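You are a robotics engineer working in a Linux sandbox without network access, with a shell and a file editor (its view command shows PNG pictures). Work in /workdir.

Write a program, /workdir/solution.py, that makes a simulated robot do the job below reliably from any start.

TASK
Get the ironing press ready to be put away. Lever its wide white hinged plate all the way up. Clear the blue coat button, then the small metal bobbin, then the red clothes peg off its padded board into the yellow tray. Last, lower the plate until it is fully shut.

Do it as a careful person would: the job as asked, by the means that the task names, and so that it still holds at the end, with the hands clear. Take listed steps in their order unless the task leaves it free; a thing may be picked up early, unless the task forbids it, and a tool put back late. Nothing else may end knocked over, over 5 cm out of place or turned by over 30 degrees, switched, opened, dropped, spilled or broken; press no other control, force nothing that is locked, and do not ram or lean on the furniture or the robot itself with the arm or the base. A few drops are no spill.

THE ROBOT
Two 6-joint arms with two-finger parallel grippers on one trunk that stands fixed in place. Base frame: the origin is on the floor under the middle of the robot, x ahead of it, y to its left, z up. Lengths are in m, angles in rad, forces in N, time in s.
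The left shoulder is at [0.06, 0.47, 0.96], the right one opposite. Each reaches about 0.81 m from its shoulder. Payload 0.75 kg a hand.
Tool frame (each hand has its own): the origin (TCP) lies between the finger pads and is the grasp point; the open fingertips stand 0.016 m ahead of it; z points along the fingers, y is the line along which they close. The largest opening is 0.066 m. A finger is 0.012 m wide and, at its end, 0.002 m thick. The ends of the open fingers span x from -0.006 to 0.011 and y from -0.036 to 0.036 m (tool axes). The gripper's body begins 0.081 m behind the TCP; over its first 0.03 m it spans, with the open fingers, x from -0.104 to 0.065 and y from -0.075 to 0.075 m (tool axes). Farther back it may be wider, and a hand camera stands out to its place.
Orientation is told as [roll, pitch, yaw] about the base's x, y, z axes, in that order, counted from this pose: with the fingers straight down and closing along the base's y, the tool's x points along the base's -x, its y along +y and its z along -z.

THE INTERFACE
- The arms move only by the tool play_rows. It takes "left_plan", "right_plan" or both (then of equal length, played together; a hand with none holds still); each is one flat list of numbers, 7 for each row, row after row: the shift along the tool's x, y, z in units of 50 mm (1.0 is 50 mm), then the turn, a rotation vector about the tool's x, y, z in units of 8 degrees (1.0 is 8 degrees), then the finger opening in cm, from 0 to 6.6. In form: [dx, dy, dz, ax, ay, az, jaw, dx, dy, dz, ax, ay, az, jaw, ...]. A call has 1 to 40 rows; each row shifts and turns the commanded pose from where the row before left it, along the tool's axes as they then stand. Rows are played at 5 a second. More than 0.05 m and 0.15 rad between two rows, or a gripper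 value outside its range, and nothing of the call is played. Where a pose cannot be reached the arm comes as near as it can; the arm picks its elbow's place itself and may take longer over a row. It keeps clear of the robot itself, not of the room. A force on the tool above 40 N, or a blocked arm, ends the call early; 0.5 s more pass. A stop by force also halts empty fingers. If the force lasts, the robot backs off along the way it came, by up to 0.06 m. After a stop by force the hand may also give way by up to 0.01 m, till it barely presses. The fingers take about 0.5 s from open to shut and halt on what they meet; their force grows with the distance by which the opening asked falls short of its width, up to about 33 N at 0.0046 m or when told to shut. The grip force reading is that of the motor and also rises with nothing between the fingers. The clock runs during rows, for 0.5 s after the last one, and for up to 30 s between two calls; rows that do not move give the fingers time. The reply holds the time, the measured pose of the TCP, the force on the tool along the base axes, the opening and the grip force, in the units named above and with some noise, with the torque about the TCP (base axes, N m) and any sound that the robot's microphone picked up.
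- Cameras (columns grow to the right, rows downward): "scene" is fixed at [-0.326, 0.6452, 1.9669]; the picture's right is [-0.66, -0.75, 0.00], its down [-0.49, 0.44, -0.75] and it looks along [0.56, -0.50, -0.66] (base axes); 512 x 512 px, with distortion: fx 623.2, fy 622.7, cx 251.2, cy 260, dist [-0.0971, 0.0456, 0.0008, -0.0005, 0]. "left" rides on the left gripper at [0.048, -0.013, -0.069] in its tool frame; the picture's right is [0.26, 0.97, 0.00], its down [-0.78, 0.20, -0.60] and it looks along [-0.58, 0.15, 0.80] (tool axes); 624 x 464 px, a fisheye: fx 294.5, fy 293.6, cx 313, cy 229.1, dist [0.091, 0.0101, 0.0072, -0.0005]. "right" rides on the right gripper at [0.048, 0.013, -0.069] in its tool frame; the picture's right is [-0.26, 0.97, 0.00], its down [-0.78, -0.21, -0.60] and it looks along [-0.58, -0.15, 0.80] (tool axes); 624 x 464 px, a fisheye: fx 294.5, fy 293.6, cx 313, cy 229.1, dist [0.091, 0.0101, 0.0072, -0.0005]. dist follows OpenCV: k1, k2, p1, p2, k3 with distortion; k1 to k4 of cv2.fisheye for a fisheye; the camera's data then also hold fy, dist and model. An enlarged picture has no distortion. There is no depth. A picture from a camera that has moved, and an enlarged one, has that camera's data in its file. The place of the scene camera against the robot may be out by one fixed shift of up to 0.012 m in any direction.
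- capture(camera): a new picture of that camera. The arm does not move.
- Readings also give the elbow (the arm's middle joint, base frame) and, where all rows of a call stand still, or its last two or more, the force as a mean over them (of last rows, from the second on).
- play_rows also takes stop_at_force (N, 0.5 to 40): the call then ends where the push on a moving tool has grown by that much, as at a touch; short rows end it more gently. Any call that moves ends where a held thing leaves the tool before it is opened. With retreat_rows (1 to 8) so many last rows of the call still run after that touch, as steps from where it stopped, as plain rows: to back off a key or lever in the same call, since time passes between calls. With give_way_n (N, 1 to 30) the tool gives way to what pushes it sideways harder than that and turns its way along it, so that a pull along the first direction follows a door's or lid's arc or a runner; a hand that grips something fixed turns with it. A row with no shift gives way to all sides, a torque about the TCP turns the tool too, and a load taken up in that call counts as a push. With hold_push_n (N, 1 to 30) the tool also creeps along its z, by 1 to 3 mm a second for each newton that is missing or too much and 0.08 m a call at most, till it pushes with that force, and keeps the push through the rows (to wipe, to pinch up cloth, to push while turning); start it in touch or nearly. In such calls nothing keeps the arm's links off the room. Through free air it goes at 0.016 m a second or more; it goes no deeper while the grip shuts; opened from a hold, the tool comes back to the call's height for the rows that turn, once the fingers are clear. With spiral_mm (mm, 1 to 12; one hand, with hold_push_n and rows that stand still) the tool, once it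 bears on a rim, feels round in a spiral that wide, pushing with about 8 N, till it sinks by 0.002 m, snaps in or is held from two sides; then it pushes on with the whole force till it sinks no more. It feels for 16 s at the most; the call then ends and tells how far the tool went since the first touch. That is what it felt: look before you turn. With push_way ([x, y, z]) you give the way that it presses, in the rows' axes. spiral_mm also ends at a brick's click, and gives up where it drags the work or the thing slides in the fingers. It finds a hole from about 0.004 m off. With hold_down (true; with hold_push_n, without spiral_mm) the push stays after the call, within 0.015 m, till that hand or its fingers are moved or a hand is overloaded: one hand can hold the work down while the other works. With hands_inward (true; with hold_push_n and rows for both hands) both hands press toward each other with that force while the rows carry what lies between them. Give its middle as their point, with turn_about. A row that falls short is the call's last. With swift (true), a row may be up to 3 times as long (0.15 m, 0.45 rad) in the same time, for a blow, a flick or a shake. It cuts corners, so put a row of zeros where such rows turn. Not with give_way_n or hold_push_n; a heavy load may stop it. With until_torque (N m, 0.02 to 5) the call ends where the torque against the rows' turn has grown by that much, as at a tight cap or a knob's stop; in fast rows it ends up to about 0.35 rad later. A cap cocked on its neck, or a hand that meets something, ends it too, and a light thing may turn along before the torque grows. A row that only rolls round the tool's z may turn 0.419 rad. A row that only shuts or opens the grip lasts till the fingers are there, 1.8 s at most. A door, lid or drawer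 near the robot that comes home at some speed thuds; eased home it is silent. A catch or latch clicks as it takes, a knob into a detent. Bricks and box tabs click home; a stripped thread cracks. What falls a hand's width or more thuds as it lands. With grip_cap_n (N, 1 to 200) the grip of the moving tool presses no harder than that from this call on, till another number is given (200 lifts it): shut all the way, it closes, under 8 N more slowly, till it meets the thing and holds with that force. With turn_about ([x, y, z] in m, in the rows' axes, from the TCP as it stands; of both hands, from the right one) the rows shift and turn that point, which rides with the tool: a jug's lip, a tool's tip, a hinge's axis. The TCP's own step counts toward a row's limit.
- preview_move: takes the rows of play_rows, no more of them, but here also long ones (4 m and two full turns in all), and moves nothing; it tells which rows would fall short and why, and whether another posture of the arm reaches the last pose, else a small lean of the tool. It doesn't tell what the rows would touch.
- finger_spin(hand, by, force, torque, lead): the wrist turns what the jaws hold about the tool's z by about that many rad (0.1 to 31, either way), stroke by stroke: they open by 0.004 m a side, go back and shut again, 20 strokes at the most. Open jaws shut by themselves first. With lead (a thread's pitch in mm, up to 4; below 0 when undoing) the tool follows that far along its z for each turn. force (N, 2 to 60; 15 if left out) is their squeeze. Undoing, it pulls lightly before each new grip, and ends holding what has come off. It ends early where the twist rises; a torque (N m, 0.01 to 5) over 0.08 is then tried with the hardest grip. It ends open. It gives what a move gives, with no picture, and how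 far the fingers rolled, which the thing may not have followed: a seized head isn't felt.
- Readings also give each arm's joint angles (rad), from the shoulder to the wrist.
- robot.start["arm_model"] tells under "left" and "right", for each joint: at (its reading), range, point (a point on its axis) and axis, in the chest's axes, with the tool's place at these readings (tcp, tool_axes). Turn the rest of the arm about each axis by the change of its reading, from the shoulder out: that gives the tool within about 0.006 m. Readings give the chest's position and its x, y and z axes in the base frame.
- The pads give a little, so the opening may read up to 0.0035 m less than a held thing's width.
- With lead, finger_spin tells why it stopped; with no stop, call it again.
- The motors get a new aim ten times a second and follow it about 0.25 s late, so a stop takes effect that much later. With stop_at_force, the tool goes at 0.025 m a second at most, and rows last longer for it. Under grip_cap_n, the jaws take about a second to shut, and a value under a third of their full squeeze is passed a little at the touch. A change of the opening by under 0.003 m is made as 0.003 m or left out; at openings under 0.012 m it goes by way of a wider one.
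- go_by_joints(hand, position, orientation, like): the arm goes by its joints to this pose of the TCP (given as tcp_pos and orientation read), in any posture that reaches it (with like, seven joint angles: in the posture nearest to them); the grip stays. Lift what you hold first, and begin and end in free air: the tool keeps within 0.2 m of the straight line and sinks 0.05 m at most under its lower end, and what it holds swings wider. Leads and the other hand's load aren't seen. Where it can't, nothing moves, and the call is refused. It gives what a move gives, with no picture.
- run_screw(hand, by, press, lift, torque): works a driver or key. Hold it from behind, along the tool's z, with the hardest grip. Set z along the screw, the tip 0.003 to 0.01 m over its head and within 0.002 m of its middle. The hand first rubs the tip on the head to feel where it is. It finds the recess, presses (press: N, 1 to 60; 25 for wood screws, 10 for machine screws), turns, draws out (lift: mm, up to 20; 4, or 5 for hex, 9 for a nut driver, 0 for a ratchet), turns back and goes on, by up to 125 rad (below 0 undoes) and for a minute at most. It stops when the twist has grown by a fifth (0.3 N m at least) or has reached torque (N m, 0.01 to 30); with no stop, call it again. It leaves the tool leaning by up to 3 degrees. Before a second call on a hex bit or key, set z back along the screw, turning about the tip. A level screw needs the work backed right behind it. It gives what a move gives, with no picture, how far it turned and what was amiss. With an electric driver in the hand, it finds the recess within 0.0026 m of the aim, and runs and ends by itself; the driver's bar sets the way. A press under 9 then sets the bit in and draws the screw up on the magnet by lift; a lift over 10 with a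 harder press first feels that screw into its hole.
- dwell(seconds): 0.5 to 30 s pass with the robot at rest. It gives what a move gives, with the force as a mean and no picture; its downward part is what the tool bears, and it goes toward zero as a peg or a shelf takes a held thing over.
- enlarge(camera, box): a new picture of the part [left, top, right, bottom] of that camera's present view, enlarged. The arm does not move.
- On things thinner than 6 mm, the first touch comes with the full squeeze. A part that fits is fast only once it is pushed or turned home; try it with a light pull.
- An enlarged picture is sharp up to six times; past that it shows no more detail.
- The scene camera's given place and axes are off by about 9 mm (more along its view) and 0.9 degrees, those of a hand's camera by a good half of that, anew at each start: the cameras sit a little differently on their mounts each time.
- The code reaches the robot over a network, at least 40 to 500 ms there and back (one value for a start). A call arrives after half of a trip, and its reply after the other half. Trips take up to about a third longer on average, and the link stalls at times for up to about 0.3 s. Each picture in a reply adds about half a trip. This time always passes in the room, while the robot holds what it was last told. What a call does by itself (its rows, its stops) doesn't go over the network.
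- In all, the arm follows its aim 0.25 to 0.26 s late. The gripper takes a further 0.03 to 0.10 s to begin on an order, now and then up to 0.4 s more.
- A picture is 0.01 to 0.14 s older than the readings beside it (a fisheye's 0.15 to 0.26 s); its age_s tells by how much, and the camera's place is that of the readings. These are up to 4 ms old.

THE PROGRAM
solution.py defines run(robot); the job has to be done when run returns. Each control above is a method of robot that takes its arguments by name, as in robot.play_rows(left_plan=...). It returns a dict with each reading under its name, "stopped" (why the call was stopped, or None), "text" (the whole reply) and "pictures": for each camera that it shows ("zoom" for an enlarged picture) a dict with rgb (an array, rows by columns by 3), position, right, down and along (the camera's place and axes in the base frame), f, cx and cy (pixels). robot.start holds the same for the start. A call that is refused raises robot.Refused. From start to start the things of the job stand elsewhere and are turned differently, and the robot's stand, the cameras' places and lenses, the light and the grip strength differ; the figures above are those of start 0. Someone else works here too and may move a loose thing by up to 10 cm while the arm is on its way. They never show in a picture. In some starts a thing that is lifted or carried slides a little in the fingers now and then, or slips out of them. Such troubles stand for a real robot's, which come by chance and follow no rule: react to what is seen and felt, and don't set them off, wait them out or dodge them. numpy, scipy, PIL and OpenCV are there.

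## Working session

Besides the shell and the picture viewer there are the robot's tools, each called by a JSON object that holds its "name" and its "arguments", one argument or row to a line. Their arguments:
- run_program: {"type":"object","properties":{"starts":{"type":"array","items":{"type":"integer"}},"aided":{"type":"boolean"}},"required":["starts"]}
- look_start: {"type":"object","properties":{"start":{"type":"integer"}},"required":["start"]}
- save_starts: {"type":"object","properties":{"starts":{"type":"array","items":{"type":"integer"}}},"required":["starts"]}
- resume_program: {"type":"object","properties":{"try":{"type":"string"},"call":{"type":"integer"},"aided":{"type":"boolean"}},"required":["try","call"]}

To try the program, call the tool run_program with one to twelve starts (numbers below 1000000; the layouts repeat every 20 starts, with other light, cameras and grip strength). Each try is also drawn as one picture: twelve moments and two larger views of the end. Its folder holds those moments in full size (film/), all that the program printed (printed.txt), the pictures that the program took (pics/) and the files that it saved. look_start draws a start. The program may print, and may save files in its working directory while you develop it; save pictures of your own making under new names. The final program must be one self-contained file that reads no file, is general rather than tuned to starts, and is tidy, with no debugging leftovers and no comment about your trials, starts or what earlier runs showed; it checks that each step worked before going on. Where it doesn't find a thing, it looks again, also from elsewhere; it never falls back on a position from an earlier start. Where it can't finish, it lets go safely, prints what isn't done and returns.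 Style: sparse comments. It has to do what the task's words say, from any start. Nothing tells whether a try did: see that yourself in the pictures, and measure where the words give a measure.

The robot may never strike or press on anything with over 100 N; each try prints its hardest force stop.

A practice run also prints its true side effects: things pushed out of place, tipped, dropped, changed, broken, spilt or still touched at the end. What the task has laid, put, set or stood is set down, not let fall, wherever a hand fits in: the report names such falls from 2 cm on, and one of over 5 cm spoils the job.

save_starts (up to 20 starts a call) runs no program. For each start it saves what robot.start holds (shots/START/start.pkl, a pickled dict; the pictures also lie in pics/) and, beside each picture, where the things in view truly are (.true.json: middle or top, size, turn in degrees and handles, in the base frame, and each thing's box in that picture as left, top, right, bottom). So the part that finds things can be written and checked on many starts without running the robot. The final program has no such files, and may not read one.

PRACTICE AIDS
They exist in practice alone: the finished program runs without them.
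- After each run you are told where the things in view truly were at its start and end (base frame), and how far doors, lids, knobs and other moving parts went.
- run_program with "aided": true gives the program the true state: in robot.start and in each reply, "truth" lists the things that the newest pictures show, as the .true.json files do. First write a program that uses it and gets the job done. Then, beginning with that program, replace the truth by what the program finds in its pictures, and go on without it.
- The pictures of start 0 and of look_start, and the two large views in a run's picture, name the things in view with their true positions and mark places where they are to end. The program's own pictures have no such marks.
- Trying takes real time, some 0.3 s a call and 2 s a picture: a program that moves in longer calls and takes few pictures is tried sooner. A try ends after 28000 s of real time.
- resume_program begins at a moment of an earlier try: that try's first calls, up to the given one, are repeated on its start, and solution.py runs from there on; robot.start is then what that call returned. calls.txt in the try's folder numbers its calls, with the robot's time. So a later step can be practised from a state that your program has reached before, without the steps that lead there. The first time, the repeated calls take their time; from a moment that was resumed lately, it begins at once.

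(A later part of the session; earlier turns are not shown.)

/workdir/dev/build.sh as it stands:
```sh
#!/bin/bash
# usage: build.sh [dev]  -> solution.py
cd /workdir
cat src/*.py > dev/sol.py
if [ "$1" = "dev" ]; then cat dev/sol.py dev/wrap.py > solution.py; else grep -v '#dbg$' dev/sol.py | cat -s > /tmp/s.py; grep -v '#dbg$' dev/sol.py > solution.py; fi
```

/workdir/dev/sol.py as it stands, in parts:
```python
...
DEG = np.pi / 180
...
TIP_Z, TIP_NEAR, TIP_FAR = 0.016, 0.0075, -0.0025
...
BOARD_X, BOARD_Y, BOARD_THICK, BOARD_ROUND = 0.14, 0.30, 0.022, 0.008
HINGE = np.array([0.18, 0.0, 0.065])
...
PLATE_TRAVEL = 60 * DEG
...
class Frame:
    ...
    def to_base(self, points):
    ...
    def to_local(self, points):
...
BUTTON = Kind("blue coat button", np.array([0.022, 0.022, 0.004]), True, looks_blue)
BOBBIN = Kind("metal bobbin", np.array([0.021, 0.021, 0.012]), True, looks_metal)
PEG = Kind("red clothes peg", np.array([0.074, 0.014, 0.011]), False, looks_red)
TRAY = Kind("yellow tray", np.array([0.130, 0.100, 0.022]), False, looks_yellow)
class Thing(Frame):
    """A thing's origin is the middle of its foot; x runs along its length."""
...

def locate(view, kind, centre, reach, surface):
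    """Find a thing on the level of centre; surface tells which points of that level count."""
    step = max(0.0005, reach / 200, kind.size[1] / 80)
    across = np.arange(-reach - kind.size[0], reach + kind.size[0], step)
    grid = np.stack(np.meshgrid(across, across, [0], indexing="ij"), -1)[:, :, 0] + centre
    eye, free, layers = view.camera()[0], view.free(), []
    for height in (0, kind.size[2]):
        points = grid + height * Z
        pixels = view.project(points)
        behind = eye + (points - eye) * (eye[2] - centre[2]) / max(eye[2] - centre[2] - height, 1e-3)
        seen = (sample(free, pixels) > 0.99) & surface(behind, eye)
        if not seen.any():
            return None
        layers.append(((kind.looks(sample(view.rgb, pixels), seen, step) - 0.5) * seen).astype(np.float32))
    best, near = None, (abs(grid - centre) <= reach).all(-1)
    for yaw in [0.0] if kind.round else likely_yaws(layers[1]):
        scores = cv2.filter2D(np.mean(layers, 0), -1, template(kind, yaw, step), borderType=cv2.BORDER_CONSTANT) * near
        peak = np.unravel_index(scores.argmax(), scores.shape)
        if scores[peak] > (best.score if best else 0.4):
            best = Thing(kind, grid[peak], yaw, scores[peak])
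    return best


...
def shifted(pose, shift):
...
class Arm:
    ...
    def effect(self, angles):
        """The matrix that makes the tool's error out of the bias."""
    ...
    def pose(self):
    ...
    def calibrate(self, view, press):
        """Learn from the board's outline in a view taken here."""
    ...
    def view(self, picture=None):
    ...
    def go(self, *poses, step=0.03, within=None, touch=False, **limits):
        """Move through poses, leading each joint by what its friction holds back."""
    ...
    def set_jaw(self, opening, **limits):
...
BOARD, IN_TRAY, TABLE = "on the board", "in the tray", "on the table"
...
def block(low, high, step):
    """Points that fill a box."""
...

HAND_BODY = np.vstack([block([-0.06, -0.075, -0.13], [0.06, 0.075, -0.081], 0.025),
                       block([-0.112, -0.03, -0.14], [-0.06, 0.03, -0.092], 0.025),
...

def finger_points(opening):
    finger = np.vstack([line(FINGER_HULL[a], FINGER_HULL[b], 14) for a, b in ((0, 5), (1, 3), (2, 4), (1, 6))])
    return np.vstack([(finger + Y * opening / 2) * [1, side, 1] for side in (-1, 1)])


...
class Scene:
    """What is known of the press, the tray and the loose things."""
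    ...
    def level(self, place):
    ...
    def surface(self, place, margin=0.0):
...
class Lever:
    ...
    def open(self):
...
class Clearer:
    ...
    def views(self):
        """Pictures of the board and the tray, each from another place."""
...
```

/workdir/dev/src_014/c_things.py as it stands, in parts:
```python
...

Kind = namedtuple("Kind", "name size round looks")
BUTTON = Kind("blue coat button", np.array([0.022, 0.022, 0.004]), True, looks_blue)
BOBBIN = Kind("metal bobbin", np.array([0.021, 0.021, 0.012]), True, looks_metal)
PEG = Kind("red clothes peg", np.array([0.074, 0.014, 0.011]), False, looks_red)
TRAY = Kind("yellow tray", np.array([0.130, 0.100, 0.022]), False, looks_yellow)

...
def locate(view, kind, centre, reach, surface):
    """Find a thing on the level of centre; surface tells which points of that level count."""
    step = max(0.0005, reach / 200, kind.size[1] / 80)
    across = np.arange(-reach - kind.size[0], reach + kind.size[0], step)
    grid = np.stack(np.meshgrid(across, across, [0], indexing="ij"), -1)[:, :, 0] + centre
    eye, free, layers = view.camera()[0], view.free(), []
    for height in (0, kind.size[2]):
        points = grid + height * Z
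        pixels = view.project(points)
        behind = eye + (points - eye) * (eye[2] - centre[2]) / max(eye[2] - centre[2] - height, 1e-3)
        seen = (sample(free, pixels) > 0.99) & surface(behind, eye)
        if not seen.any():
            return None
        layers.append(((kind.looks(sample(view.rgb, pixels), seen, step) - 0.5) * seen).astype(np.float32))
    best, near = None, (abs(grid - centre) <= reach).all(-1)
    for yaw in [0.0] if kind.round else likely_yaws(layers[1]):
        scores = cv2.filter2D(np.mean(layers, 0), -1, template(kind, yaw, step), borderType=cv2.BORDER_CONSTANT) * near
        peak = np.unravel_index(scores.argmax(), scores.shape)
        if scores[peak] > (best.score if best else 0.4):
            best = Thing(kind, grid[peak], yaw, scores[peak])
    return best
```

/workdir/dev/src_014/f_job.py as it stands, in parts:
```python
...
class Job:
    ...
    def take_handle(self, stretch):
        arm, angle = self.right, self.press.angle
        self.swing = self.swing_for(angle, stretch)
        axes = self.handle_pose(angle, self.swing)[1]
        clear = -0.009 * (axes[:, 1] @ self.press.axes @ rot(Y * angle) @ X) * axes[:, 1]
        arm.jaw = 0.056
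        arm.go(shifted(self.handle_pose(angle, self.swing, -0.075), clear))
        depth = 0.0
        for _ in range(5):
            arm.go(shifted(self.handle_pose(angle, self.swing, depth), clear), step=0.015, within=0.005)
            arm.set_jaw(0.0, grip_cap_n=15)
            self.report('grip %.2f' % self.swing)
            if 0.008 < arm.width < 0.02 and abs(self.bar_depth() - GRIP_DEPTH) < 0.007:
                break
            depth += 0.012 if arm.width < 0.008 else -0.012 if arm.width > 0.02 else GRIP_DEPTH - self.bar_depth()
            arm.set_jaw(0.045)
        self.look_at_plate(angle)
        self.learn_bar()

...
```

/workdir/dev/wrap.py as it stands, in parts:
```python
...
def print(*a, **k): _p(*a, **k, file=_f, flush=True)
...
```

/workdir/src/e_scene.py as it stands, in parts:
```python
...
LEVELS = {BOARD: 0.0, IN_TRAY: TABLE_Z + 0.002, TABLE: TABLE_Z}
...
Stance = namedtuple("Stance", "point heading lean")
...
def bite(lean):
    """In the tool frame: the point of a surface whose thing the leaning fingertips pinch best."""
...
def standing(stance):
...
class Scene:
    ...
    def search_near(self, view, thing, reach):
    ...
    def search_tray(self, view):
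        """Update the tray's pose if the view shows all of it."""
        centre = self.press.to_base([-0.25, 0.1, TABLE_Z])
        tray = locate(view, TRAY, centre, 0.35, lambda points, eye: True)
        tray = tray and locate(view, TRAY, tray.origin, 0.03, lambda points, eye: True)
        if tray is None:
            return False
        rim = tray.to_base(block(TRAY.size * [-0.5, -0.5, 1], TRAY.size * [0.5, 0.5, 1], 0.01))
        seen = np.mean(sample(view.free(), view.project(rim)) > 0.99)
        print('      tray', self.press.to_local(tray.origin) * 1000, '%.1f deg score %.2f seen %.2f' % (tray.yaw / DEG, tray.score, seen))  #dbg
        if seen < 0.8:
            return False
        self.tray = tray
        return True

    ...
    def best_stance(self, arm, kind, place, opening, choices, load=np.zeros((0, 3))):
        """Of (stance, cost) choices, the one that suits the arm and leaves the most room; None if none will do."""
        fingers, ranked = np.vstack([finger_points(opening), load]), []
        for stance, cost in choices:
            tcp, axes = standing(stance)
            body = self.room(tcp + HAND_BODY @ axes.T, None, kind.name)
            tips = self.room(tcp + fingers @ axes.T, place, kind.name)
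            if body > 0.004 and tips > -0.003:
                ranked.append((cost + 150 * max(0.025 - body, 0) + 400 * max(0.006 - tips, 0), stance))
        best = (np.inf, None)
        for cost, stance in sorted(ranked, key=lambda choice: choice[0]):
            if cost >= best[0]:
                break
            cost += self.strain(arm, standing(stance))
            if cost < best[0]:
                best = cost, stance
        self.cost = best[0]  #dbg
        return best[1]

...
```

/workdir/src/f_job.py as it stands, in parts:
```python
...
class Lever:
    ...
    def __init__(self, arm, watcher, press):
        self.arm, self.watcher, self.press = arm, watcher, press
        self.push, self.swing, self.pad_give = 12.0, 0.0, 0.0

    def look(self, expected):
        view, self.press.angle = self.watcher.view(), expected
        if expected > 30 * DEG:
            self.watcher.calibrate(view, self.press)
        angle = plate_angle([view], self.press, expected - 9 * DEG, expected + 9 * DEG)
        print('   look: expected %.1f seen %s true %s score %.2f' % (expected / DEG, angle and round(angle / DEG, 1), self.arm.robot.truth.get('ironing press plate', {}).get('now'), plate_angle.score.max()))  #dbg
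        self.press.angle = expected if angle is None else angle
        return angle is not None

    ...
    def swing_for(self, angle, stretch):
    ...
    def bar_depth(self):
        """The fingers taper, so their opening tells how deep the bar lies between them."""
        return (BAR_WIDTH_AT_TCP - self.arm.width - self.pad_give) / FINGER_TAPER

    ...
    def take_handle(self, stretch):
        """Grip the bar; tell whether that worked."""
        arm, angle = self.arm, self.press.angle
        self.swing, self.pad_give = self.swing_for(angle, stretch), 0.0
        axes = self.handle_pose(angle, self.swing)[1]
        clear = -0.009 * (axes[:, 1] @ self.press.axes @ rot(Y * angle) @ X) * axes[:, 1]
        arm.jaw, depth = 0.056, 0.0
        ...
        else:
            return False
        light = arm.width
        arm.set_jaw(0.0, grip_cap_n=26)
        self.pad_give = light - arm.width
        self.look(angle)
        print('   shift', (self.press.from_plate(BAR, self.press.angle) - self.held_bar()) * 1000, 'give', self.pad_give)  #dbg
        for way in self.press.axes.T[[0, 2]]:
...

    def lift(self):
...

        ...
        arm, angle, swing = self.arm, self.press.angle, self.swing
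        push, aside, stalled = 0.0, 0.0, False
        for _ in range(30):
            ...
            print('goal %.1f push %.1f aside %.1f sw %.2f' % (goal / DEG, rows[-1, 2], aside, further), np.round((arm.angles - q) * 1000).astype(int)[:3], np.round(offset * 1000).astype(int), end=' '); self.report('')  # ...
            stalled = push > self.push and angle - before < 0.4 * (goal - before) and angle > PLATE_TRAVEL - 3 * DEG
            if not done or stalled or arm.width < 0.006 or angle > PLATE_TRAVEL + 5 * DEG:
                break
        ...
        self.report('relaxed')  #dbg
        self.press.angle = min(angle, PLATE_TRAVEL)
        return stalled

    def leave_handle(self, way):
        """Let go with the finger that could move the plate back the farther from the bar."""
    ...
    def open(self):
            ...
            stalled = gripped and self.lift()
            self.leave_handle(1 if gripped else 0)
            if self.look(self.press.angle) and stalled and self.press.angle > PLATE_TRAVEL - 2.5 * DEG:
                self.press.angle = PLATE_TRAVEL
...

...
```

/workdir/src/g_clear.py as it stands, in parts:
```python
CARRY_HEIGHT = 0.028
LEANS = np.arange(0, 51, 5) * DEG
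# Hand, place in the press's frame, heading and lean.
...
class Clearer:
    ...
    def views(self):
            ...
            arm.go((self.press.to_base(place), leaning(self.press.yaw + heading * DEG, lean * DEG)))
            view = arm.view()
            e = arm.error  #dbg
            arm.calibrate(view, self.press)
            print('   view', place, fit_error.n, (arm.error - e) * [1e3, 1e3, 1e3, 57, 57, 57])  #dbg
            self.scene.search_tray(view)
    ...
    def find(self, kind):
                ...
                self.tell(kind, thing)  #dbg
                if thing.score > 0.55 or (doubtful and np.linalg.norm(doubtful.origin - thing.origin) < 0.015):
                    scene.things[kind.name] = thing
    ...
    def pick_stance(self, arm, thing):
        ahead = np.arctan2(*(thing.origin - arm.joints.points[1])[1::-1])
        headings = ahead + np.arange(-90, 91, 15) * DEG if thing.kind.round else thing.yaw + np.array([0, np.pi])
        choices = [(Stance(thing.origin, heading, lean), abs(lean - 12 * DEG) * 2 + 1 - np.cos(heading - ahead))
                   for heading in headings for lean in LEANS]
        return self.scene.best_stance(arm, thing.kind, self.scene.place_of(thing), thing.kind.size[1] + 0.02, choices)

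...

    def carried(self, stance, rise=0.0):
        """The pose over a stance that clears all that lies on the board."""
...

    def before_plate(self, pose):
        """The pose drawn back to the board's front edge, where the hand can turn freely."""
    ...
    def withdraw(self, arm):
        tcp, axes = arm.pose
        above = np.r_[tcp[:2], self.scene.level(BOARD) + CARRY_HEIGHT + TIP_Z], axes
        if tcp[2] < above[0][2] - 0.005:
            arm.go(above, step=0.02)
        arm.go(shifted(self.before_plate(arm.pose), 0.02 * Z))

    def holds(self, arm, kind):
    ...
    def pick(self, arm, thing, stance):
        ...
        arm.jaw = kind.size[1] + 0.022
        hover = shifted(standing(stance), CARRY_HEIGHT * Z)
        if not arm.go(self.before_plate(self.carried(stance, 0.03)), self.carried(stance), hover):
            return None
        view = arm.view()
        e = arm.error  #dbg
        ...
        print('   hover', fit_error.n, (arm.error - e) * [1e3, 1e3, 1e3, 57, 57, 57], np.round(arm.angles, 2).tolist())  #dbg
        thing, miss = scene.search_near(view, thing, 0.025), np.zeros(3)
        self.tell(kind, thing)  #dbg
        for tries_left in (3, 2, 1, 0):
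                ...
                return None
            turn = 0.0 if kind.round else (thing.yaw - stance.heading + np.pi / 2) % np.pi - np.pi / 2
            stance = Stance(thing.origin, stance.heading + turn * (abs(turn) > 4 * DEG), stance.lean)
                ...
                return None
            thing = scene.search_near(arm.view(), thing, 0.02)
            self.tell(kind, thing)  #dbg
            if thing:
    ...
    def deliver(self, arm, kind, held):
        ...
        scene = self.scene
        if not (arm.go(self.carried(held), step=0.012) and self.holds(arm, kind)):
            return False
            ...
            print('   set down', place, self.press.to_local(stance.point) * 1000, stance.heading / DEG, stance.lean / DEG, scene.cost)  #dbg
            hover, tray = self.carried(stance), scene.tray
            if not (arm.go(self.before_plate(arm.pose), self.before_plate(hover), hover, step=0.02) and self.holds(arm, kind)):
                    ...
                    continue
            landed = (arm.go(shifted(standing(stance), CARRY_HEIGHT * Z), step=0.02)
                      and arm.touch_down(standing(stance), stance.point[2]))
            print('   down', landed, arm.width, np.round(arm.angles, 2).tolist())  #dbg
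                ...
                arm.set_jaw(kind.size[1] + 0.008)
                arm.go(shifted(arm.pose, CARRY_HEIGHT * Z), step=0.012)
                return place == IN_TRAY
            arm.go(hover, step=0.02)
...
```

View /workdir/pics/v.png

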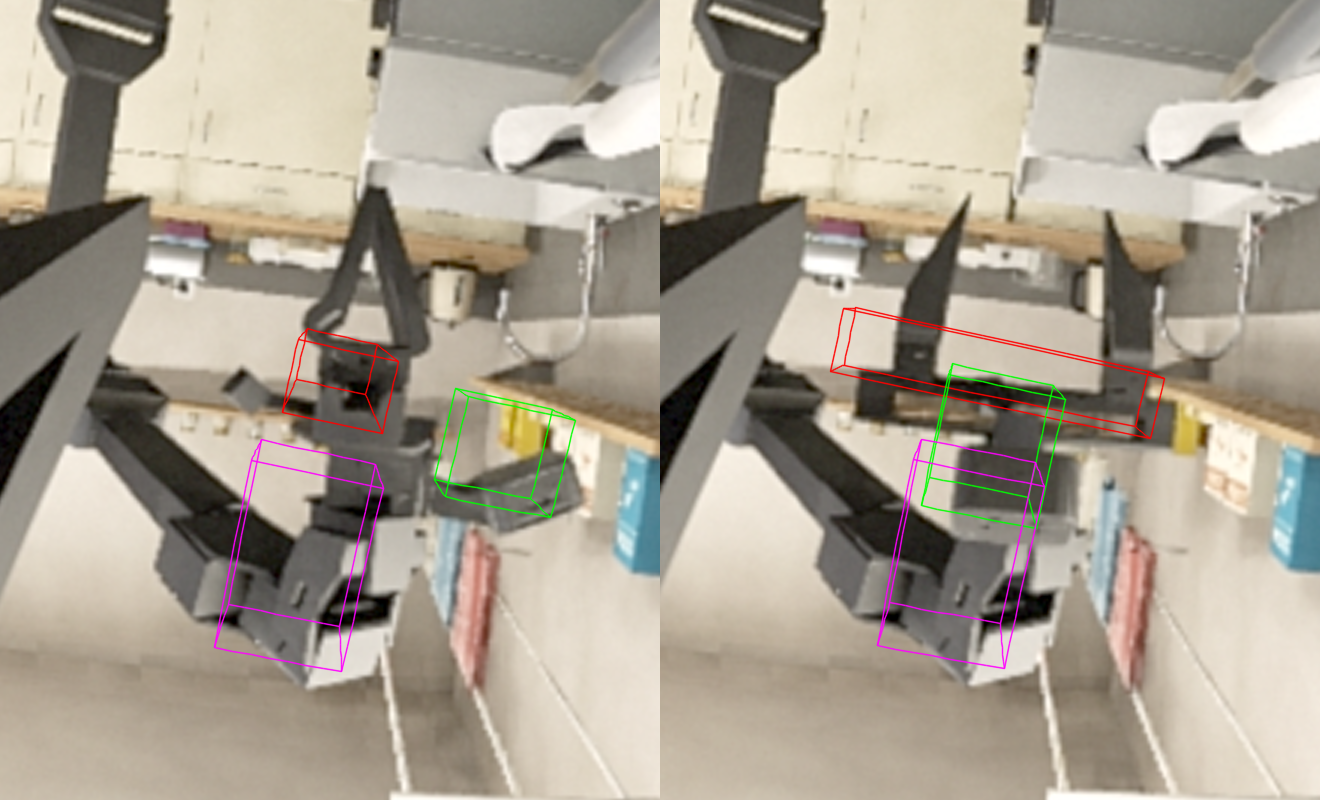

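```bash
cd /workdir
python3 - <<'E'
p='src/e_scene.py'; s=open(p).read()
a=s.index("HAND_BODY ="); b=s.index("def finger_points")
s=s[:a]+'''HAND_BODY = np.vstack([block([-0.025, -0.075, -0.115], [0.025, 0.075, -0.081], 0.025),
                       block([-0.112, -0.023, -0.14], [-0.04, 0.023, -0.094], 0.025),
                       block([0.04, -0.025, -0.10], [0.065, 0.025, -0.081], 0.025),
                       block([0.04, -0.02, -0.08], [0.052, 0.02, -0.068], 0.025),
                       block([-0.04, -0.04, -0.25], [0.04, 0.04, -0.115], 0.04)])


'''+s[b:]
open(p,'w').write(s)
p='src/c_things.py'; s=open(p).read()
s=s.replace("np.mean(layers, 0)","MIX(layers, 0)").replace("def locate(","MIX = np.mean\ndef locate(")
open(p,'w').write(s)
E
cd dev; cat > t35.py <<'E'
from data import *
import sol
from replay import views
names={BUTTON.name:'coat button',BOBBIN.name:'empty bobbin',PEG.name:'clothes peg',TRAY.name:'battery tray'}
V,press,o=views(sys.argv[1]); sc=Scene(press)
for k in [int(a) for a in sys.argv[2:]]:
    v=V[k]; T=v.truth; piv=np.array(T['ironing press plate']['pivot'])
    loc=lambda n:press.to_base(np.array(T[names[n]]['centre'])-piv+HINGE)
    sc.tray=Thing(TRAY,np.r_[loc(TRAY.name)[:2],sc.level(TABLE)],T['battery tray']['yaw']*DEG+press.yaw); out=[]
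    for kind in (BUTTON,BOBBIN,PEG,TRAY):
        p=loc(kind.name); pl=TABLE if kind is TRAY else BOARD if p[2]>sc.level(BOARD)-.02 else IN_TRAY; p[2]=sc.level(pl); s=''
        for sol.MIX in (np.mean,np.min):
            t=locate(v,kind,p,.03,(lambda p,e:True) if kind is TRAY else sc.surface(pl,.008))
            s+='      -       ' if t is None else '%3.0f %3.0f (%.2f) '%(*((t.origin-p)[:2]*1000),t.score)
        out.append(s)
    print(k,'|'.join(out))
E
python3 t35.py 015_start1 46 48 52 58 63 65 67 69 79 83 86 88 93 111 117 123 128
```

```text
46   1   0 (0.69)  -2   1 (0.52) |  1   1 (0.55)   1   1 (0.75) | -0  -0 (0.47)   0  -1 (0.48) |  3   1 (0.75)   3   3 (0.92) 
48   0  -4 (0.83)  -1  -3 (0.80) |  5  -6 (0.49)   4  -4 (0.68) |      -             -       |      -             -       
52  -1  -3 (0.79)  -3  -2 (0.76) |      -         0  -7 (0.42) |      -             -       |      -             -       
58  -1  -3 (0.79)  -2  -1 (0.77) | -0  -7 (0.40)  -0  -5 (0.50) |      -             -       |      -             -       
63       -             -       |      -             -       |      -             -       | 16 -10 (0.46)   1   0 (0.48) 
65       -             -       |      -             -       |      -             -       | 16   0 (0.58)   1   1 (0.70) 
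67       -             -       |      -             -       |      -             -       | 15   1 (0.49)   1   3 (0.52) 
69       -             -       |      -             -       |      -             -       | 14   3 (0.64)   1   3 (0.73) 
79   2   0 (0.68)  -0   1 (0.57) |  0   2 (0.62)   0   2 (0.83) | -0   0 (0.46)   0  -1 (0.48) |  1   1 (0.72)   1   3 (0.86) 
83       -             -       | -1  -1 (0.46)  -1  -1 (0.54) |      -             -       |      -             -       
86   1   0 (0.68)  -1   1 (0.57) |  0   1 (0.70)   0   1 (0.90) | -1  -0 (0.46)  -0  -1 (0.48) |  1   1 (0.72)   0   3 (0.86) 
88       -             -       |  3  -3 (0.59)   3  -2 (0.80) |      -             -       |      -             -       
93       -             -       |      -             -       |      -             -       |      -             -       
111       -             -       | -1  -3 (0.61)  -1  -3 (0.80) |      -             -       |      -             -       
117       -             -       |      -             -       |      -             -       |      -             -       
123       -             -       | -1  -1 (0.62)  -1  -1 (0.82) |      -             -       |      -             -       
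128       -             -       |      -             -       |      -             -       |      -             -       
```

```bash
cd /workdir
python3 - <<'E'
def edit(p,pairs):
    s=open(p).read()
    for a,b in pairs:
        assert s.count(a)==1,(p,a,s.count(a))
        s=s.replace(a,b)
    open(p,'w').write(s)
edit('src/c_things.py',[("MIX = np.mean\n",""),("MIX(layers, 0)","np.min(layers, 0)"),
 ("for height in (0, kind.size[2]):","for height in (0.0015, kind.size[2] - 0.0015):"),
 ('"name size round looks"','"name size round looks least_score"'),
 ("True, looks_blue)","True, looks_blue, 0.35)"),("True, looks_metal)","True, looks_metal, 0.45)"),
 ("False, looks_red)","False, looks_red, 0.25)"),("False, looks_yellow)","False, looks_yellow, 0.4)"),
 ("best.score if best else 0.4","best.score if best else kind.least_score")])
edit('src/e_scene.py',[("body > 0.004 and","body > 0.003 and")])
edit('src/f_job.py',[
('''    def look(self, expected):
        view, self.press.angle = self.watcher.view(), expected
        if expected > 30 * DEG:
''','''    def look(self, expected, calibrate=True):
        view, self.press.angle = self.watcher.view(), expected
        if calibrate and expected > 30 * DEG:
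'''),
('''        self.push, self.swing, self.pad_give = 12.0, 0.0, 0.0''','''        self.push, self.swing = 12.0, 0.0'''),
(" - self.pad_give) /",") /"),
("self.swing, self.pad_give = self.swing_for(angle, stretch), 0.0","self.swing = self.swing_for(angle, stretch)"),
('''        light = arm.width
        arm.set_jaw(0.0, grip_cap_n=26)
        self.pad_give = light - arm.width
''','''        arm.set_jaw(0.0, grip_cap_n=26)
'''),
(", 'give', self.pad_give)",")"),
("push, aside, stalled = 0.0, 0.0, False","push, aside, stalled, seen = 0.0, 0.0, False, None"),
('''            stalled = push > self.push and angle - before < 0.4 * (goal - before) and angle > PLATE_TRAVEL - 3 * DEG
''','''            if angle > PLATE_TRAVEL - 4 * DEG:
                was, seen = seen, self.look(seen or angle, seen is None) and self.press.angle
                tried = angle - before > 0.6 * DEG or push > self.push + 1
                stalled = bool(was and seen and tried and seen - was < 0.35 * DEG and seen > PLATE_TRAVEL - 3 * DEG)
'''),
("self.press.angle = min(angle, PLATE_TRAVEL)","self.press.angle = min(seen or angle, PLATE_TRAVEL)"),
("and self.press.angle > PLATE_TRAVEL - 2.5 * DEG:","and self.press.angle > top - 0.8 * DEG:"),
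("            self.leave_handle(1 if gripped else 0)\n","            top = self.press.angle\n            self.leave_handle(1 if gripped else 0)\n"),
])
s=open('src/g_clear.py').read()
a=s.index("    def carried"); b=s.index("    def before_plate")
s=s[:a]+'''    def raised(self, pose, height):
        """The pose with its tips this high above the board. Over the board it rises along the slope of the plate."""
        tip = self.press.to_local(pose[0] + pose[1] @ bite(0.0))
        back = 0.6 * min(max(tip[0] + BOARD_X, 0), height - tip[2])
        return shifted(pose, self.press.axes @ [-max(back, 0), 0, height - tip[2]])

'''+s[b:]
open('src/g_clear.py','w').write(s)
edit('src/g_clear.py',[
("LEANS = np.arange(0, 51, 5) * DEG","LEANS = np.arange(0, 53, 4) * DEG"),
("thing.score > 0.55 or","thing.score > kind.least_score + 0.15 or"),
('''        headings = ahead + np.arange(-90, 91, 15) * DEG if thing.kind.round else thing.yaw + np.array([0, np.pi])
        choices = [(Stance(thing.origin, heading, lean), abs(lean - 12 * DEG) * 2 + 1 - np.cos(heading - ahead))
                   for heading in headings for lean in LEANS]
''','''        if thing.kind.round:
            headings = [(ahead + turn, 0.0) for turn in np.arange(-90, 91, 15) * DEG]
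        else:
            headings = [(thing.yaw + end + skew * DEG, 0.2 * abs(skew)) for end in (0, np.pi) for skew in range(-30, 31, 10)]
        choices = [(Stance(thing.origin, heading, lean), cost + 2 * abs(lean - 12 * DEG) + 1 - np.cos(heading - ahead))
                   for heading, cost in headings for lean in LEANS]
'''),
('''        tcp, axes = arm.pose
        above = np.r_[tcp[:2], self.scene.level(BOARD) + CARRY_HEIGHT + TIP_Z], axes
        if tcp[2] < above[0][2] - 0.005:
            arm.go(above, step=0.02)
        arm.go(shifted(self.before_plate(arm.pose), 0.02 * Z))
''','''        above = self.raised(arm.pose, CARRY_HEIGHT)
        above = above if above[0][2] > arm.pose[0][2] else arm.pose
        arm.go(above, shifted(self.before_plate(above), 0.02 * Z), step=0.02)
'''),
('''        hover = shifted(standing(stance), CARRY_HEIGHT * Z)
        if not arm.go(self.before_plate(self.carried(stance, 0.03)), self.carried(stance), hover):
            return None
''','''        above = self.raised(standing(stance), CARRY_HEIGHT)
        hover = self.raised(standing(stance), level - scene.level(BOARD) + CARRY_HEIGHT)
        if not arm.go(shifted(self.before_plate(above), 0.03 * Z), above, hover):
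            return None
'''),
('''        thing, miss = scene.search_near(view, thing, 0.025), np.zeros(3)
''','''        skew, miss = stance.heading - thing.yaw, np.zeros(3)
        thing = scene.search_near(view, thing, 0.025)
'''),
("(thing.yaw - stance.heading + np.pi / 2)","(thing.yaw + skew - stance.heading + np.pi / 2)"),
('''            thing = scene.search_near(arm.view(), thing, 0.02)
''','''            view.error = arm.effect(hover_angles) @ arm.bias
            thing = scene.search_near(arm.view(), thing, 0.02) or scene.search_near(view, thing, 0.02)
'''),
('''        view = arm.view()
        e = arm.error  #dbg
        arm.calibrate(view, self.press)
        print('   hover\'''','''        view, hover_angles = arm.view(), arm.angles
        e = arm.error  #dbg
        arm.calibrate(view, self.press)
        print('   hover\''''),
("arm.go(self.carried(held), step=0.012)","arm.go(shifted(arm.pose, 0.006 * Z), self.raised(standing(held), CARRY_HEIGHT), step=0.012)"),
("hover, tray = self.carried(stance), scene.tray","hover, tray = self.raised(standing(stance), CARRY_HEIGHT), scene.tray"),
("arm.go(shifted(standing(stance), CARRY_HEIGHT * Z), step=0.02)\n","arm.go(self.raised(standing(stance), LEVELS[place] + CARRY_HEIGHT), step=0.02)\n"),
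("                arm.go(shifted(arm.pose, CARRY_HEIGHT * Z), step=0.012)\n","                arm.go(shifted(arm.pose, 0.012 * Z), step=0.012)\n"),
('''        tip = self.press.to_local(pose[0] + pose[1] @ bite(0.0))
''','''        tip = self.press.to_local(pose[0] + pose[1] @ [TIP_NEAR, 0, TIP_Z])
'''),
])
edit('src/e_scene.py',[("if seen < 0.8:","if seen < 0.65:")])
E
bash dev/build.sh dev; cd dev; python3 t32.py | cut -c1-90 | head -4
```

```text
0.71 0.01 0.32 0.245 button  | left pick -47 16 c0.1 put [-34. -18.] -41 16 c1.4 | right p
0.71 0.01 0.32 0.245 bobbin  | left pick -42 12 c0.0 put [ 17. -18.] -21 12 c1.4 | right p
0.71 0.01 0.32 0.245 es peg  | left pick 270 12 c0.5 put [-17.  18.] -61 12 c1.8 right non
0.76 -0.09 0.39 0.09 button  | left pick -50 44 c1.4 put [-34. -18.] -29 32 c1.8 | right p
```

{"name": "run_program", "arguments": {
  "starts": [1,3],
  "aided": true
}}

```text
start 1: the program crashed; ended at 333 s after 192 calls; force stops 5, the hardest at 46 N; side effects: none; picture: runs/017_start1/film.png
truly, at the start (base frame, m): ironing press plate middle [0.54, -0.04, 0.998], turned to 25.0 degrees (shut 0.0, open 60.0); coat button middle [0.47, -0.02, 0.887], turned 90.0 degrees; battery tray middle [0.326, 0.094, 0.811], turned -91.0 degrees; empty bobbin middle [0.46, 0.06, 0.891], turned 90.0 degrees; clothes peg middle [0.445, 0.15, 0.89], turned 90.0 degrees; sewing machine stitch dial middle [0.498, 0.53, 1.0], turned to 0.0 degrees (shut 0.0, open 180.0); red thread spool middle [0.59, 0.53, 1.106], turned 90.0 degrees; sewing machine handwheel middle [0.57, 0.468, 1.02], turned to 0.0 degrees (shut 0.0, open 360.0); sewing machine run switch middle [0.497, 0.53, 0.905], turned to -0.0 degrees (shut 0.0, open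 50.0); bobbin winder spindle middle [0.58, 0.65, 1.083], turned to 0.0 degrees (shut 0.0, open 360.0); sewing machine winder switch middle [0.57, 0.71, 1.093], turned to -0.0 degrees (shut 0.0, open 50.0); sewing machine middle [0.545, 0.71, 0.97], turned -90.0 degrees
truly, at the end (base frame, m): ironing press plate middle [0.599, -0.04, 1.086], turned to 59.7 degrees (shut 0.0, open 60.0); coat button middle [0.479, -0.02, 0.887], turned 91.0 degrees; battery tray middle [0.326, 0.094, 0.811], turned -91.0 degrees; empty bobbin middle [0.473, 0.061, 0.891], turned 90.0 degrees; clothes peg middle [0.457, 0.151, 0.89], turned 90.0 degrees; ironing press heating shoe middle [0.571, -0.039, 1.076], turned to 1.2 degrees (shut -2.0, open 2.0); ironing press heat dial middle [0.429, 0.091, 0.834], turned to 0.0 degrees (shut 0.0, open 180.0)
truly, parts that move: ironing press plate turns from 0 (shut) to 60 (open) degrees: 25 at the start, 24.5 to 60 on the way, 59.7 at the end; sewing machine stitch dial turns from 0 (shut) to 180 (open) degrees: 0 at the start, 0 to 0 on the way, 0 at the end; sewing machine handwheel turns from 0 (shut) to 360 (open) degrees: 0 at the start, 0 to 0 on the way, 0 at the end; sewing machine run switch turns from 0 (shut) to 50 (open) degrees: -0 at the start, -0 to -0 on the way, -0 at the end; bobbin winder spindle turns from 0 (shut) to 360 (open) degrees: 0 at the start, 0 to 0 on the way, 0 at the end; sewing machine winder switch turns from 0 (shut) to 50 (open) degrees: -0 at the start, -0 to -0 on the way, -0 at the end; ironing press heat dial turns from 0 (shut) to 180 (open) degrees: 0 at the start, 0 to 0 on the way, 0 at the end; ironing press heating shoe turns from -2 (shut) to 2 (open) degrees: 0.7 at the start, -1.1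 to 1.4 on the way, 1.2 at the end
Traceback (most recent call last):
  File "solution.py", line 1313, in run
    def run(robot): _run(Log(robot))
                    ~~~~^^^^^^^^^^^^
  File "solution.py", line 1285, in run
    lever.open()
    ~~~~~~~~~~^^
  File "solution.py", line 993, in open
    raise Trouble("the plate would not go all the way up")
<run_path>.Trouble: the plate would not go all the way up

start 3: the program crashed; ended at 286 s after 188 calls; force stops 4, the hardest at 40 N; side effects: none; picture: runs/017_start3/film.png
truly, at the start (base frame, m): ironing press plate middle [0.59, -0.04, 0.998], turned to 25.0 degrees (shut 0.0, open 60.0); coat button middle [0.52, -0.02, 0.887], turned 90.0 degrees; battery tray middle [0.369, 0.118, 0.811], turned -87.0 degrees; empty bobbin middle [0.51, 0.06, 0.891], turned 90.0 degrees; clothes peg middle [0.495, 0.15, 0.89], turned 90.0 degrees; sewing machine stitch dial middle [0.548, 0.53, 1.0], turned to 0.0 degrees (shut 0.0, open 180.0); red thread spool middle [0.64, 0.53, 1.106], turned 90.0 degrees; sewing machine handwheel middle [0.62, 0.468, 1.02], turned to 0.0 degrees (shut 0.0, open 360.0); sewing machine run switch middle [0.547, 0.53, 0.905], turned to -0.0 degrees (shut 0.0, open 50.0); bobbin winder spindle middle [0.63, 0.65, 1.083], turned to 0.0 degrees (shut 0.0, open 360.0); sewing machine middle [0.595, 0.71, 0.97], turned -90.0 degrees
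truly, at the end (base frame, m): ironing press plate middle [0.586, -0.04, 0.921], turned to -0.0 degrees (shut 0.0, open 60.0); coat button middle [0.391, 0.086, 0.806], turned 104.0 degrees; battery tray middle [0.369, 0.117, 0.811], turned -87.0 degrees; empty bobbin middle [0.391, 0.134, 0.81], turned 123.0 degrees; clothes peg middle [0.355, 0.135, 0.809], turned 107.0 degrees
truly, parts that move: ironing press plate turns from 0 (shut) to 60 (open) degrees: 25 at the start, -0 to 60 on the way, -0 at the end; sewing machine stitch dial turns from 0 (shut) to 180 (open) degrees: 0 at the start, 0 to 0 on the way, 0 at the end; sewing machine handwheel turns from 0 (shut) to 360 (open) degrees: 0 at the start, 0 to 0 on the way, 0 at the end; sewing machine run switch turns from 0 (shut) to 50 (open) degrees: -0 at the start, -0 to -0 on the way, -0 at the end; bobbin winder spindle turns from 0 (shut) to 360 (open) degrees: 0 at the start, 0 to 0 on the way, 0 at the end; ironing press heating shoe turns from -2 (shut) to 2 (open) degrees: 0.7 at the start, -0 to 1.2 on the way, -0 at the end; right sewing drawer slides from 0 (shut) to 320 (open) mm: 0 at the start, 0 to 0 on the way, 0 at the end; ironing press heat dial turns from 0 (shut) to 180 (open) degrees: 0 at the start, 0 to 0 on the way, 0 at the end
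Traceback (most recent call last):
  File "solution.py", line 1313, in run
    def run(robot): _run(Log(robot))
                    ~~~~^^^^^^^^^^^^
  File "solution.py", line 1290, in run
    lever.shut()
    ~~~~~~~~~~^^
  File "solution.py", line 1029, in shut
    raise Trouble("the plate would not shut fully")
<run_path>.Trouble: the plate would not shut fully
```

```bash
cd /workdir; cut -c1-125 runs/017_start1/log.txt | sed 's/\[[-0-9 ]*\] \[[-0-9 ]*\]//' | sed -n 14,75p; echo; cut -c1-125 runs/017_start3/log.txt | sed 's/\[[-0-9 ]*\] \[[-0-9 ]*\]//' | grep -v "true \[\|   view\|      tray\|push 1.*held [2-4]" | head -120
```

```text
goal 45.9 push 13.8 aside 0.0 sw 0.34   held 45.7 true 44.4 F [-7 11 -8] w 0.0131 1.27
goal 48.7 push 14.1 aside 0.0 sw 0.42   held 48.7 true 47.4 F [-2 17 -4] w 0.0129 1.27
goal 51.7 push 14.1 aside 0.0 sw 0.51   held 51.8 true 50.5 F [-2 17 -2] w 0.0127 1.27
goal 54.8 push 13.9 aside 0.0 sw 0.60   held 54.8 true 53.5 F [-2 14 -4] w 0.0123 1.28
goal 57.8 push 14.0 aside 0.0 sw 0.70   held 57.9 true 56.5 F [ 1 20  2] w 0.0122 1.28
   look: expected 57.9 seen 55.9 true 56.5 score 1.50
goal 60.9 push 13.8 aside 0.0 sw 0.81   held 60.8 true 59.3 F [-2 14 -1] w 0.012 1.30
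   look: expected 55.9 seen 58.6 true 59.3 score 1.29
goal 62.3 push 14.0 aside 0.0 sw 0.88   held 62.0 true 60.0 F [-14   6  -2] w 0.012 1.
   look: expected 58.6 seen 59.4 true 60.0 score 1.30
goal 63.5 push 14.5 aside 0.0 sw 0.95   held 63.1 true 60.0 F [-15   4  -4] w 0.0117 1
   look: expected 59.4 seen 60.2 true 60.0 score 1.31
goal 64.6 push 15.1 aside 0.0 sw 1.04   held 64.1 true 60.0 F [-21   0  -6] w 0.0114 1
   look: expected 60.2 seen 61.1 true 60.0 score 1.14
goal 65.6 push 15.7 aside 0.0 sw 1.15   held 65.2 true 60.0 F [-29   1  -2] w 0.0109 1
   look: expected 61.1 seen 61.4 true 60.0 score 1.17
relaxed held 64.9 true 60.0 F [-16 -11  -3] w 0.0108 1.38
left held 60.0 true 59.3 F [14 11  5] w 0.0501 1.66
   look: expected 60.0 seen 58.3 true 59.3 score 1.65
   pre-grasp calibration False (np.int64(19), np.float64(0.6461787750559739)) [0. 0. 0. 0. 0. 0.]
grip 0.55 held 60.4 true 58.8 F [6 8 5] w 0.0179 1.26
grip 0.55 held 59.6 true 58.3 F [-4 -3  1] w 0.0127 1.22
grip 0.55 held 59.0 true 57.7 F [6 8 4] w 0.014 1.26
   look: expected 58.3 seen 56.7 true 57.7 score 1.48
   shift [-10.8  66.  -12.5]
goal 56.7 push 13.8 aside 0.0 sw 0.56   held 57.4 true 57.8 F [-2 15 -1] w 0.0138 1.26
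   look: expected 57.4 seen 56.9 true 57.8 score 1.48
goal 60.4 push 12.9 aside 0.0 sw 0.68   held 59.6 true 60.0 F [-14   6  -3] w 0.0137 1
   look: expected 56.9 seen 59.2 true 60.0 score 1.43
goal 61.1 push 13.9 aside 0.0 sw 0.72   held 60.6 true 60.0 F [-16   3  -4] w 0.0135 1
   look: expected 59.2 seen 60.0 true 60.0 score 1.39
goal 62.1 push 14.8 aside 0.0 sw 0.76   held 61.5 true 60.0 F [-19   1  -6] w 0.0134 1
   look: expected 60.0 seen 60.8 true 60.0 score 1.38
goal 63.0 push 15.7 aside 0.0 sw 0.81   held 62.5 true 60.0 F [-26  -5 -11] w 0.0133 1
   look: expected 60.8 seen 61.5 true 60.0 score 1.29
goal 64.0 push 16.3 aside 0.0 sw 0.87   held 63.7 true 60.0 F [-24  -4  -8] w 0.0133 1
   look: expected 61.5 seen 62.4 true 60.0 score 1.28
goal 65.2 push 16.8 aside 0.0 sw 0.94   held 64.9 true 60.0 F [-24  -4  -5] w 0.013 1.
   look: expected 62.4 seen 63.3 true 60.0 score 1.32
goal 66.4 push 17.4 aside 0.0 sw 1.02   held 66.2 true 60.0 F [-24  -1  -6] w 0.0129 1
   look: expected 63.3 seen 64.2 true 60.0 score 1.18
relaxed held 65.2 true 60.0 F [-15  -6  -4] w 0.0116 1.36
  [83] STOP stopped in row 1 (right hand): the force on the tool passed its limit at 40 N (the readings are from after the st
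  [85] STOP stopped in row 3 (right hand): the force on the tool passed its limit at 40 N (the readings are from after the st
left held 63.3 true 55.7 F [-27 -14  -6] w 0.0495 1.44
   look: expected 60.0 seen 54.4 true 55.5 score 1.64
   pre-grasp calibration False (np.int64(14), np.float64(2.6242035080162567)) [0. 0. 0. 0. 0. 0.]
grip 0.45 held 55.4 true 55.5 F [3 2 1] w 0.0156 1.22
   look: expected 54.4 seen 54.5 true 55.5 score 1.48
   shift [-5.3 65.4 -4. ]
goal 54.5 push 12.9 aside 0.0 sw 0.46   held 55.1 true 55.9 F [-6 12  0] w 0.015 1.22
goal 58.1 push 12.0 aside 0.0 sw 0.57   held 58.2 true 59.1 F [-11   7  -6] w 0.015 1.
   look: expected 58.2 seen 58.0 true 59.1 score 1.45
goal 61.0 push 11.8 aside 0.0 sw 0.66   held 60.5 true 60.0 F [-19   5  -4] w 0.0148 1
   look: expected 58.0 seen 60.2 true 60.0 score 1.41
goal 62.0 push 12.6 aside 0.0 sw 0.70   held 61.4 true 60.0 F [-21   2  -6] w 0.0146 1
   look: expected 60.2 seen 61.0 true 60.0 score 1.40
goal 62.9 push 13.4 aside 0.0 sw 0.75   held 62.6 true 60.0 F [-21   1  -5] w 0.0146 1
   look: expected 61.0 seen 61.7 true 60.0 score 1.34
goal 64.1 push 13.9 aside 0.0 sw 0.81   held 63.8 true 60.0 F [-22   0  -6] w 0.0146 1
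   look: expected 61.7 seen 62.7 true 60.0 score 1.32
goal 65.3 push 14.3 aside 0.0 sw 0.87   held 65.0 true 60.0 F [-25  -3  -9] w 0.0144 1

press [570.3 -28.6 878.7] 2.8220620433649724 25.30000000000004
   pre-grasp calibration True (np.int64(34), np.float64(1.7621631695677082)) [-7.9  6.8  3.7  1.5 -0.9  0.4]
grip -0.20 held 23.6 true 23.7 F [14 14  0] w 0.0166 1.06
grip -0.20 held 23.3 true 23.0 F [ 9 11  0] w 0.0151 1.08
   look: expected 25.3 seen 24.0 true 23.0 score 1.38
   shift [-9.1 66.5  5.9]
goal 50.5 push 12.8 aside 0.0 sw 0.53   held 50.6 true 49.7 F [ 1 15  0] w 0.0141 1.12
goal 53.6 push 12.6 aside 0.0 sw 0.64   held 53.7 true 52.8 F [ 4 19  4] w 0.0137 1.13
goal 56.7 push 12.4 aside 0.0 sw 0.76   held 56.9 true 55.9 F [ 5 19  4] w 0.013
   look: expected 56.9 seen 54.9 true 55.9 score 1.46
goal 59.9 push 12.2 aside 0.0 sw 0.91   held 60.0 true 58.8 F [ 4 15  3] w 0.013
   look: expected 54.9 seen 57.7 true 58.8 score 1.31
goal 61.5 push 12.0 aside 0.0 sw 1.03   held 61.4 true 60.0 F [-5  8 -1] w 0.013
   look: expected 57.7 seen 58.9 true 60.0 score 1.23
goal 62.9 push 12.1 aside 0.0 sw 1.20   held 61.7 true 60.0 F [-26 -10  -8] w 0.
   look: expected 58.9 seen 58.9 true 60.0 score 1.06
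  [41] STOP stopped in row 3 (right hand): the force on the tool passed its limit at 40 N (the readings are from after the st
goal 63.2 push 13.9 aside 0.0 sw 1.20   held 61.7 true 60.0 F [0 0 2] w 0.0116 1.22
   look: expected 58.9 seen 58.9 true 60.0 score 1.04
relaxed held 61.7 true 60.0 F [ 1  8 -1] w 0.0116 1.22
left held 57.5 true 60.0 F [16 11  5] w 0.0496 1.54
   look: expected 58.9 seen 59.0 true 60.0 score 1.61
blue coat button left -46.99240921828502 32.0 0.6981634795357741
   hover (np.int64(31), np.float64(1.6959491308336316)) [ 3.3  2.8 -2.4 -0.3  0.6  0.5] [0.78, 0.8, 0.86, 0.11, 0.97, -0.08]
      touch 0.009 [ 0.9 -1.5  1.5] tip 1.4 [ 13.5 -14.5  13.2]
   landed: along -3.7 across -0.7 miss [ 1.1 -1.2  0. ]
      touch 0.009 [ 0.1 -1.3  0.3] tip 0.4 [ 15.5 -16.5  10.3]
   landed: along -0.7 across 1.1 miss [-0.3 -0.8  0. ]
   width 0.0205
   lifted 0.0205
   set down in the tray [-190.5  127.1  -83. ] -30.024980398594543 24.0 0.804397988496459
      touch 0.009 [ 3.4 -1.8  3.7] tip 3.6 [-8.3  9.3 17.8]
   down True 0.0205 [0.88, 0.5, 1.76, -0.22, 0.5, 0.57]
   yellow 1.00 of 47
metal bobbin left -42.41290223885088 12.0 3.9387023549229204e-05
   hover (np.int64(23), np.float64(0.7062166565015044)) [-1.  -0.4  1.2 -0.3  0.1 -0. ] [0.72, 0.85, 0.68, 0.08, 1.45, -0.04]
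      touch 0.009 [ 0.9 -1.2 -1.7] tip -1.8 [ 22.2 -17.4   9.4]
   landed: along -0.9 across 2.6 miss [ 1.4 -1.5  0. ]
   width 0.0201
   lifted 0.0201
   set down in the tray [-191.1  175.8  -83. ] -9.99785340761336 12.0 1.6083459356716956
      touch 0.009 [ 3.3 -1.7  2.2] tip 2.0 [ 1.7 -4.1 21.7]
   down True 0.0202 [0.81, 0.49, 1.72, -0.1, 0.76, 0.72]
   yellow 0.70 of 46
red clothes peg left -89.38394010066985 12.0 0.4863289319565398
   hover (np.int64(33), np.float64(0.771880056714853)) [-1.3 -0.2  1.   0.   0.3 -0. ] [0.55, 0.59, 1.13, 0.25, 1.36, -1.06]
      touch 0.009 [ 3.8 -0.9 -0.9] tip -1.2 [14.6 -7.1 17.7]
   landed: along -0.4 across -4.0 miss [ 4.5 -1.3  0. ]
      touch 0.009 [3.  0.7 0.3] tip 0.0 [11.2 -3.6 19.1]
   landed: along 1.2 across -0.5 miss [1.  1.2 0. ]
   width 0.0134
   lifted 0.0133
   set down in the tray [-226.9  178.3  -83. ] -69.71465182236928 12.0 2.0269894448494576
      touch 0.009 [ 4.7 -4.3  3.3] tip 3.1 [ 1.5 -1.1 20.2]
   down True 0.0133 [0.77, 0.42, 1.84, 0.23, 0.69, -0.58]
   yellow 0.62 of 45
   pre-grasp calibration False (np.int64(18), np.float64(1.6394500535990695)) [0. 0. 0. 0. 0. 0.]
grip 0.88 held 60.8 true 59.7 F [-6 -6  0] w 0.0151 1.30
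   look: expected 60.0 seen 58.7 true 59.7 score 1.47
   shift [-10.7  68.1 -11.2]
down held 40.0 true 40.7 F [10 11  4] w 0.0144 1.67
down held 22.3 true 22.7 F [5 5 3] w 0.0145 1.85
down held 3.9 true 3.7 F [-7 -9  4] w 0.0138 1.87
press 4 held 1.7 true 1.5 F [0 2 8] w 0.0138 1.87
press 8 held 0.2 true -0.0 F [ -8 -12  19] w 0.0137 1.87
  [148] STOP stopped in row 4 (right hand): the force on the tool passed its limit at 40 N (the readings are from after the s
press 12 held 0.2 true -0.0 F [-2 -2  1] w 0.0137 1.86
relaxed held 0.2 true -0.0 F [-4 -7  4] w 0.0137 1.86
left held 2.9 true -0.0 F [ 5 15 -7] w 0.0497 1.97
   look: expected 0.2 seen 0.5 true -0.0 score 1.04
   pre-grasp calibration False (np.int64(15), np.float64(3.1001377204156664)) [0. 0. 0. 0. 0. 0.]
grip -0.20 held 0.2 true -0.0 F [ 0 -3  6] w 0.0154 1.49
   look: expected 0.5 seen 0.5 true -0.0 score 0.90
   shift [-1.1 64.7  1. ]
down held 0.4 true -0.0 F [-4 10 -3] w 0.0147 1.86
press 4 held 0.3 true -0.0 F [-15 -14  22] w 0.0147 1.86
press 8 held 0.3 true -0.0 F [-17 -15  28] w 0.0146 1.87
  [165] STOP stopped in row 4 (right hand): the force on the tool passed its limit at 40 N (the readings are from after the s
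press 12 held 0.3 true -0.0 F [-4 -3  1] w 0.0145 1.87
relaxed held 0.3 true -0.0 F [ 0 -2  5] w 0.0145 1.87
left held 3.3 true -0.0 F [ 6 16 -7] w 0.0505 1.96
   look: expected 0.3 seen 0.6 true -0.0 score 1.11
   pre-grasp calibration True (np.int64(21), np.float64(2.8916455286474583)) [ 1.   1.9  1.2  2.2 -0.1 -0.2]
grip -0.20 held 0.3 true -0.0 F [5 4 6] w 0.0153 1.49
   look: expected 0.6 seen 0.6 true -0.0 score 0.87
   shift [-2.3 64.1  0.9]
down held 0.4 true -0.0 F [-5 10 -2] w 0.0147 1.86
press 4 held 0.4 true -0.0 F [-17 -24  22] w 0.0146 1.86
press 8 held 0.4 true -0.0 F [-17 -18  28] w 0.0146 1.86
  [182] STOP stopped in row 4 (right hand): the force on the tool passed its limit at 40 N (the readings are from after the s
press 12 held 0.4 true -0.0 F [-3 -3  1] w 0.0145 1.86
relaxed held 0.5 true -0.0 F [-5 -7  2] w 0.0145 1.86
left held 3.7 true -0.0 F [ 5 13 -7] w 0.0505 1.95
   look: expected 0.4 seen 0.6 true -0.0 score 1.10
```

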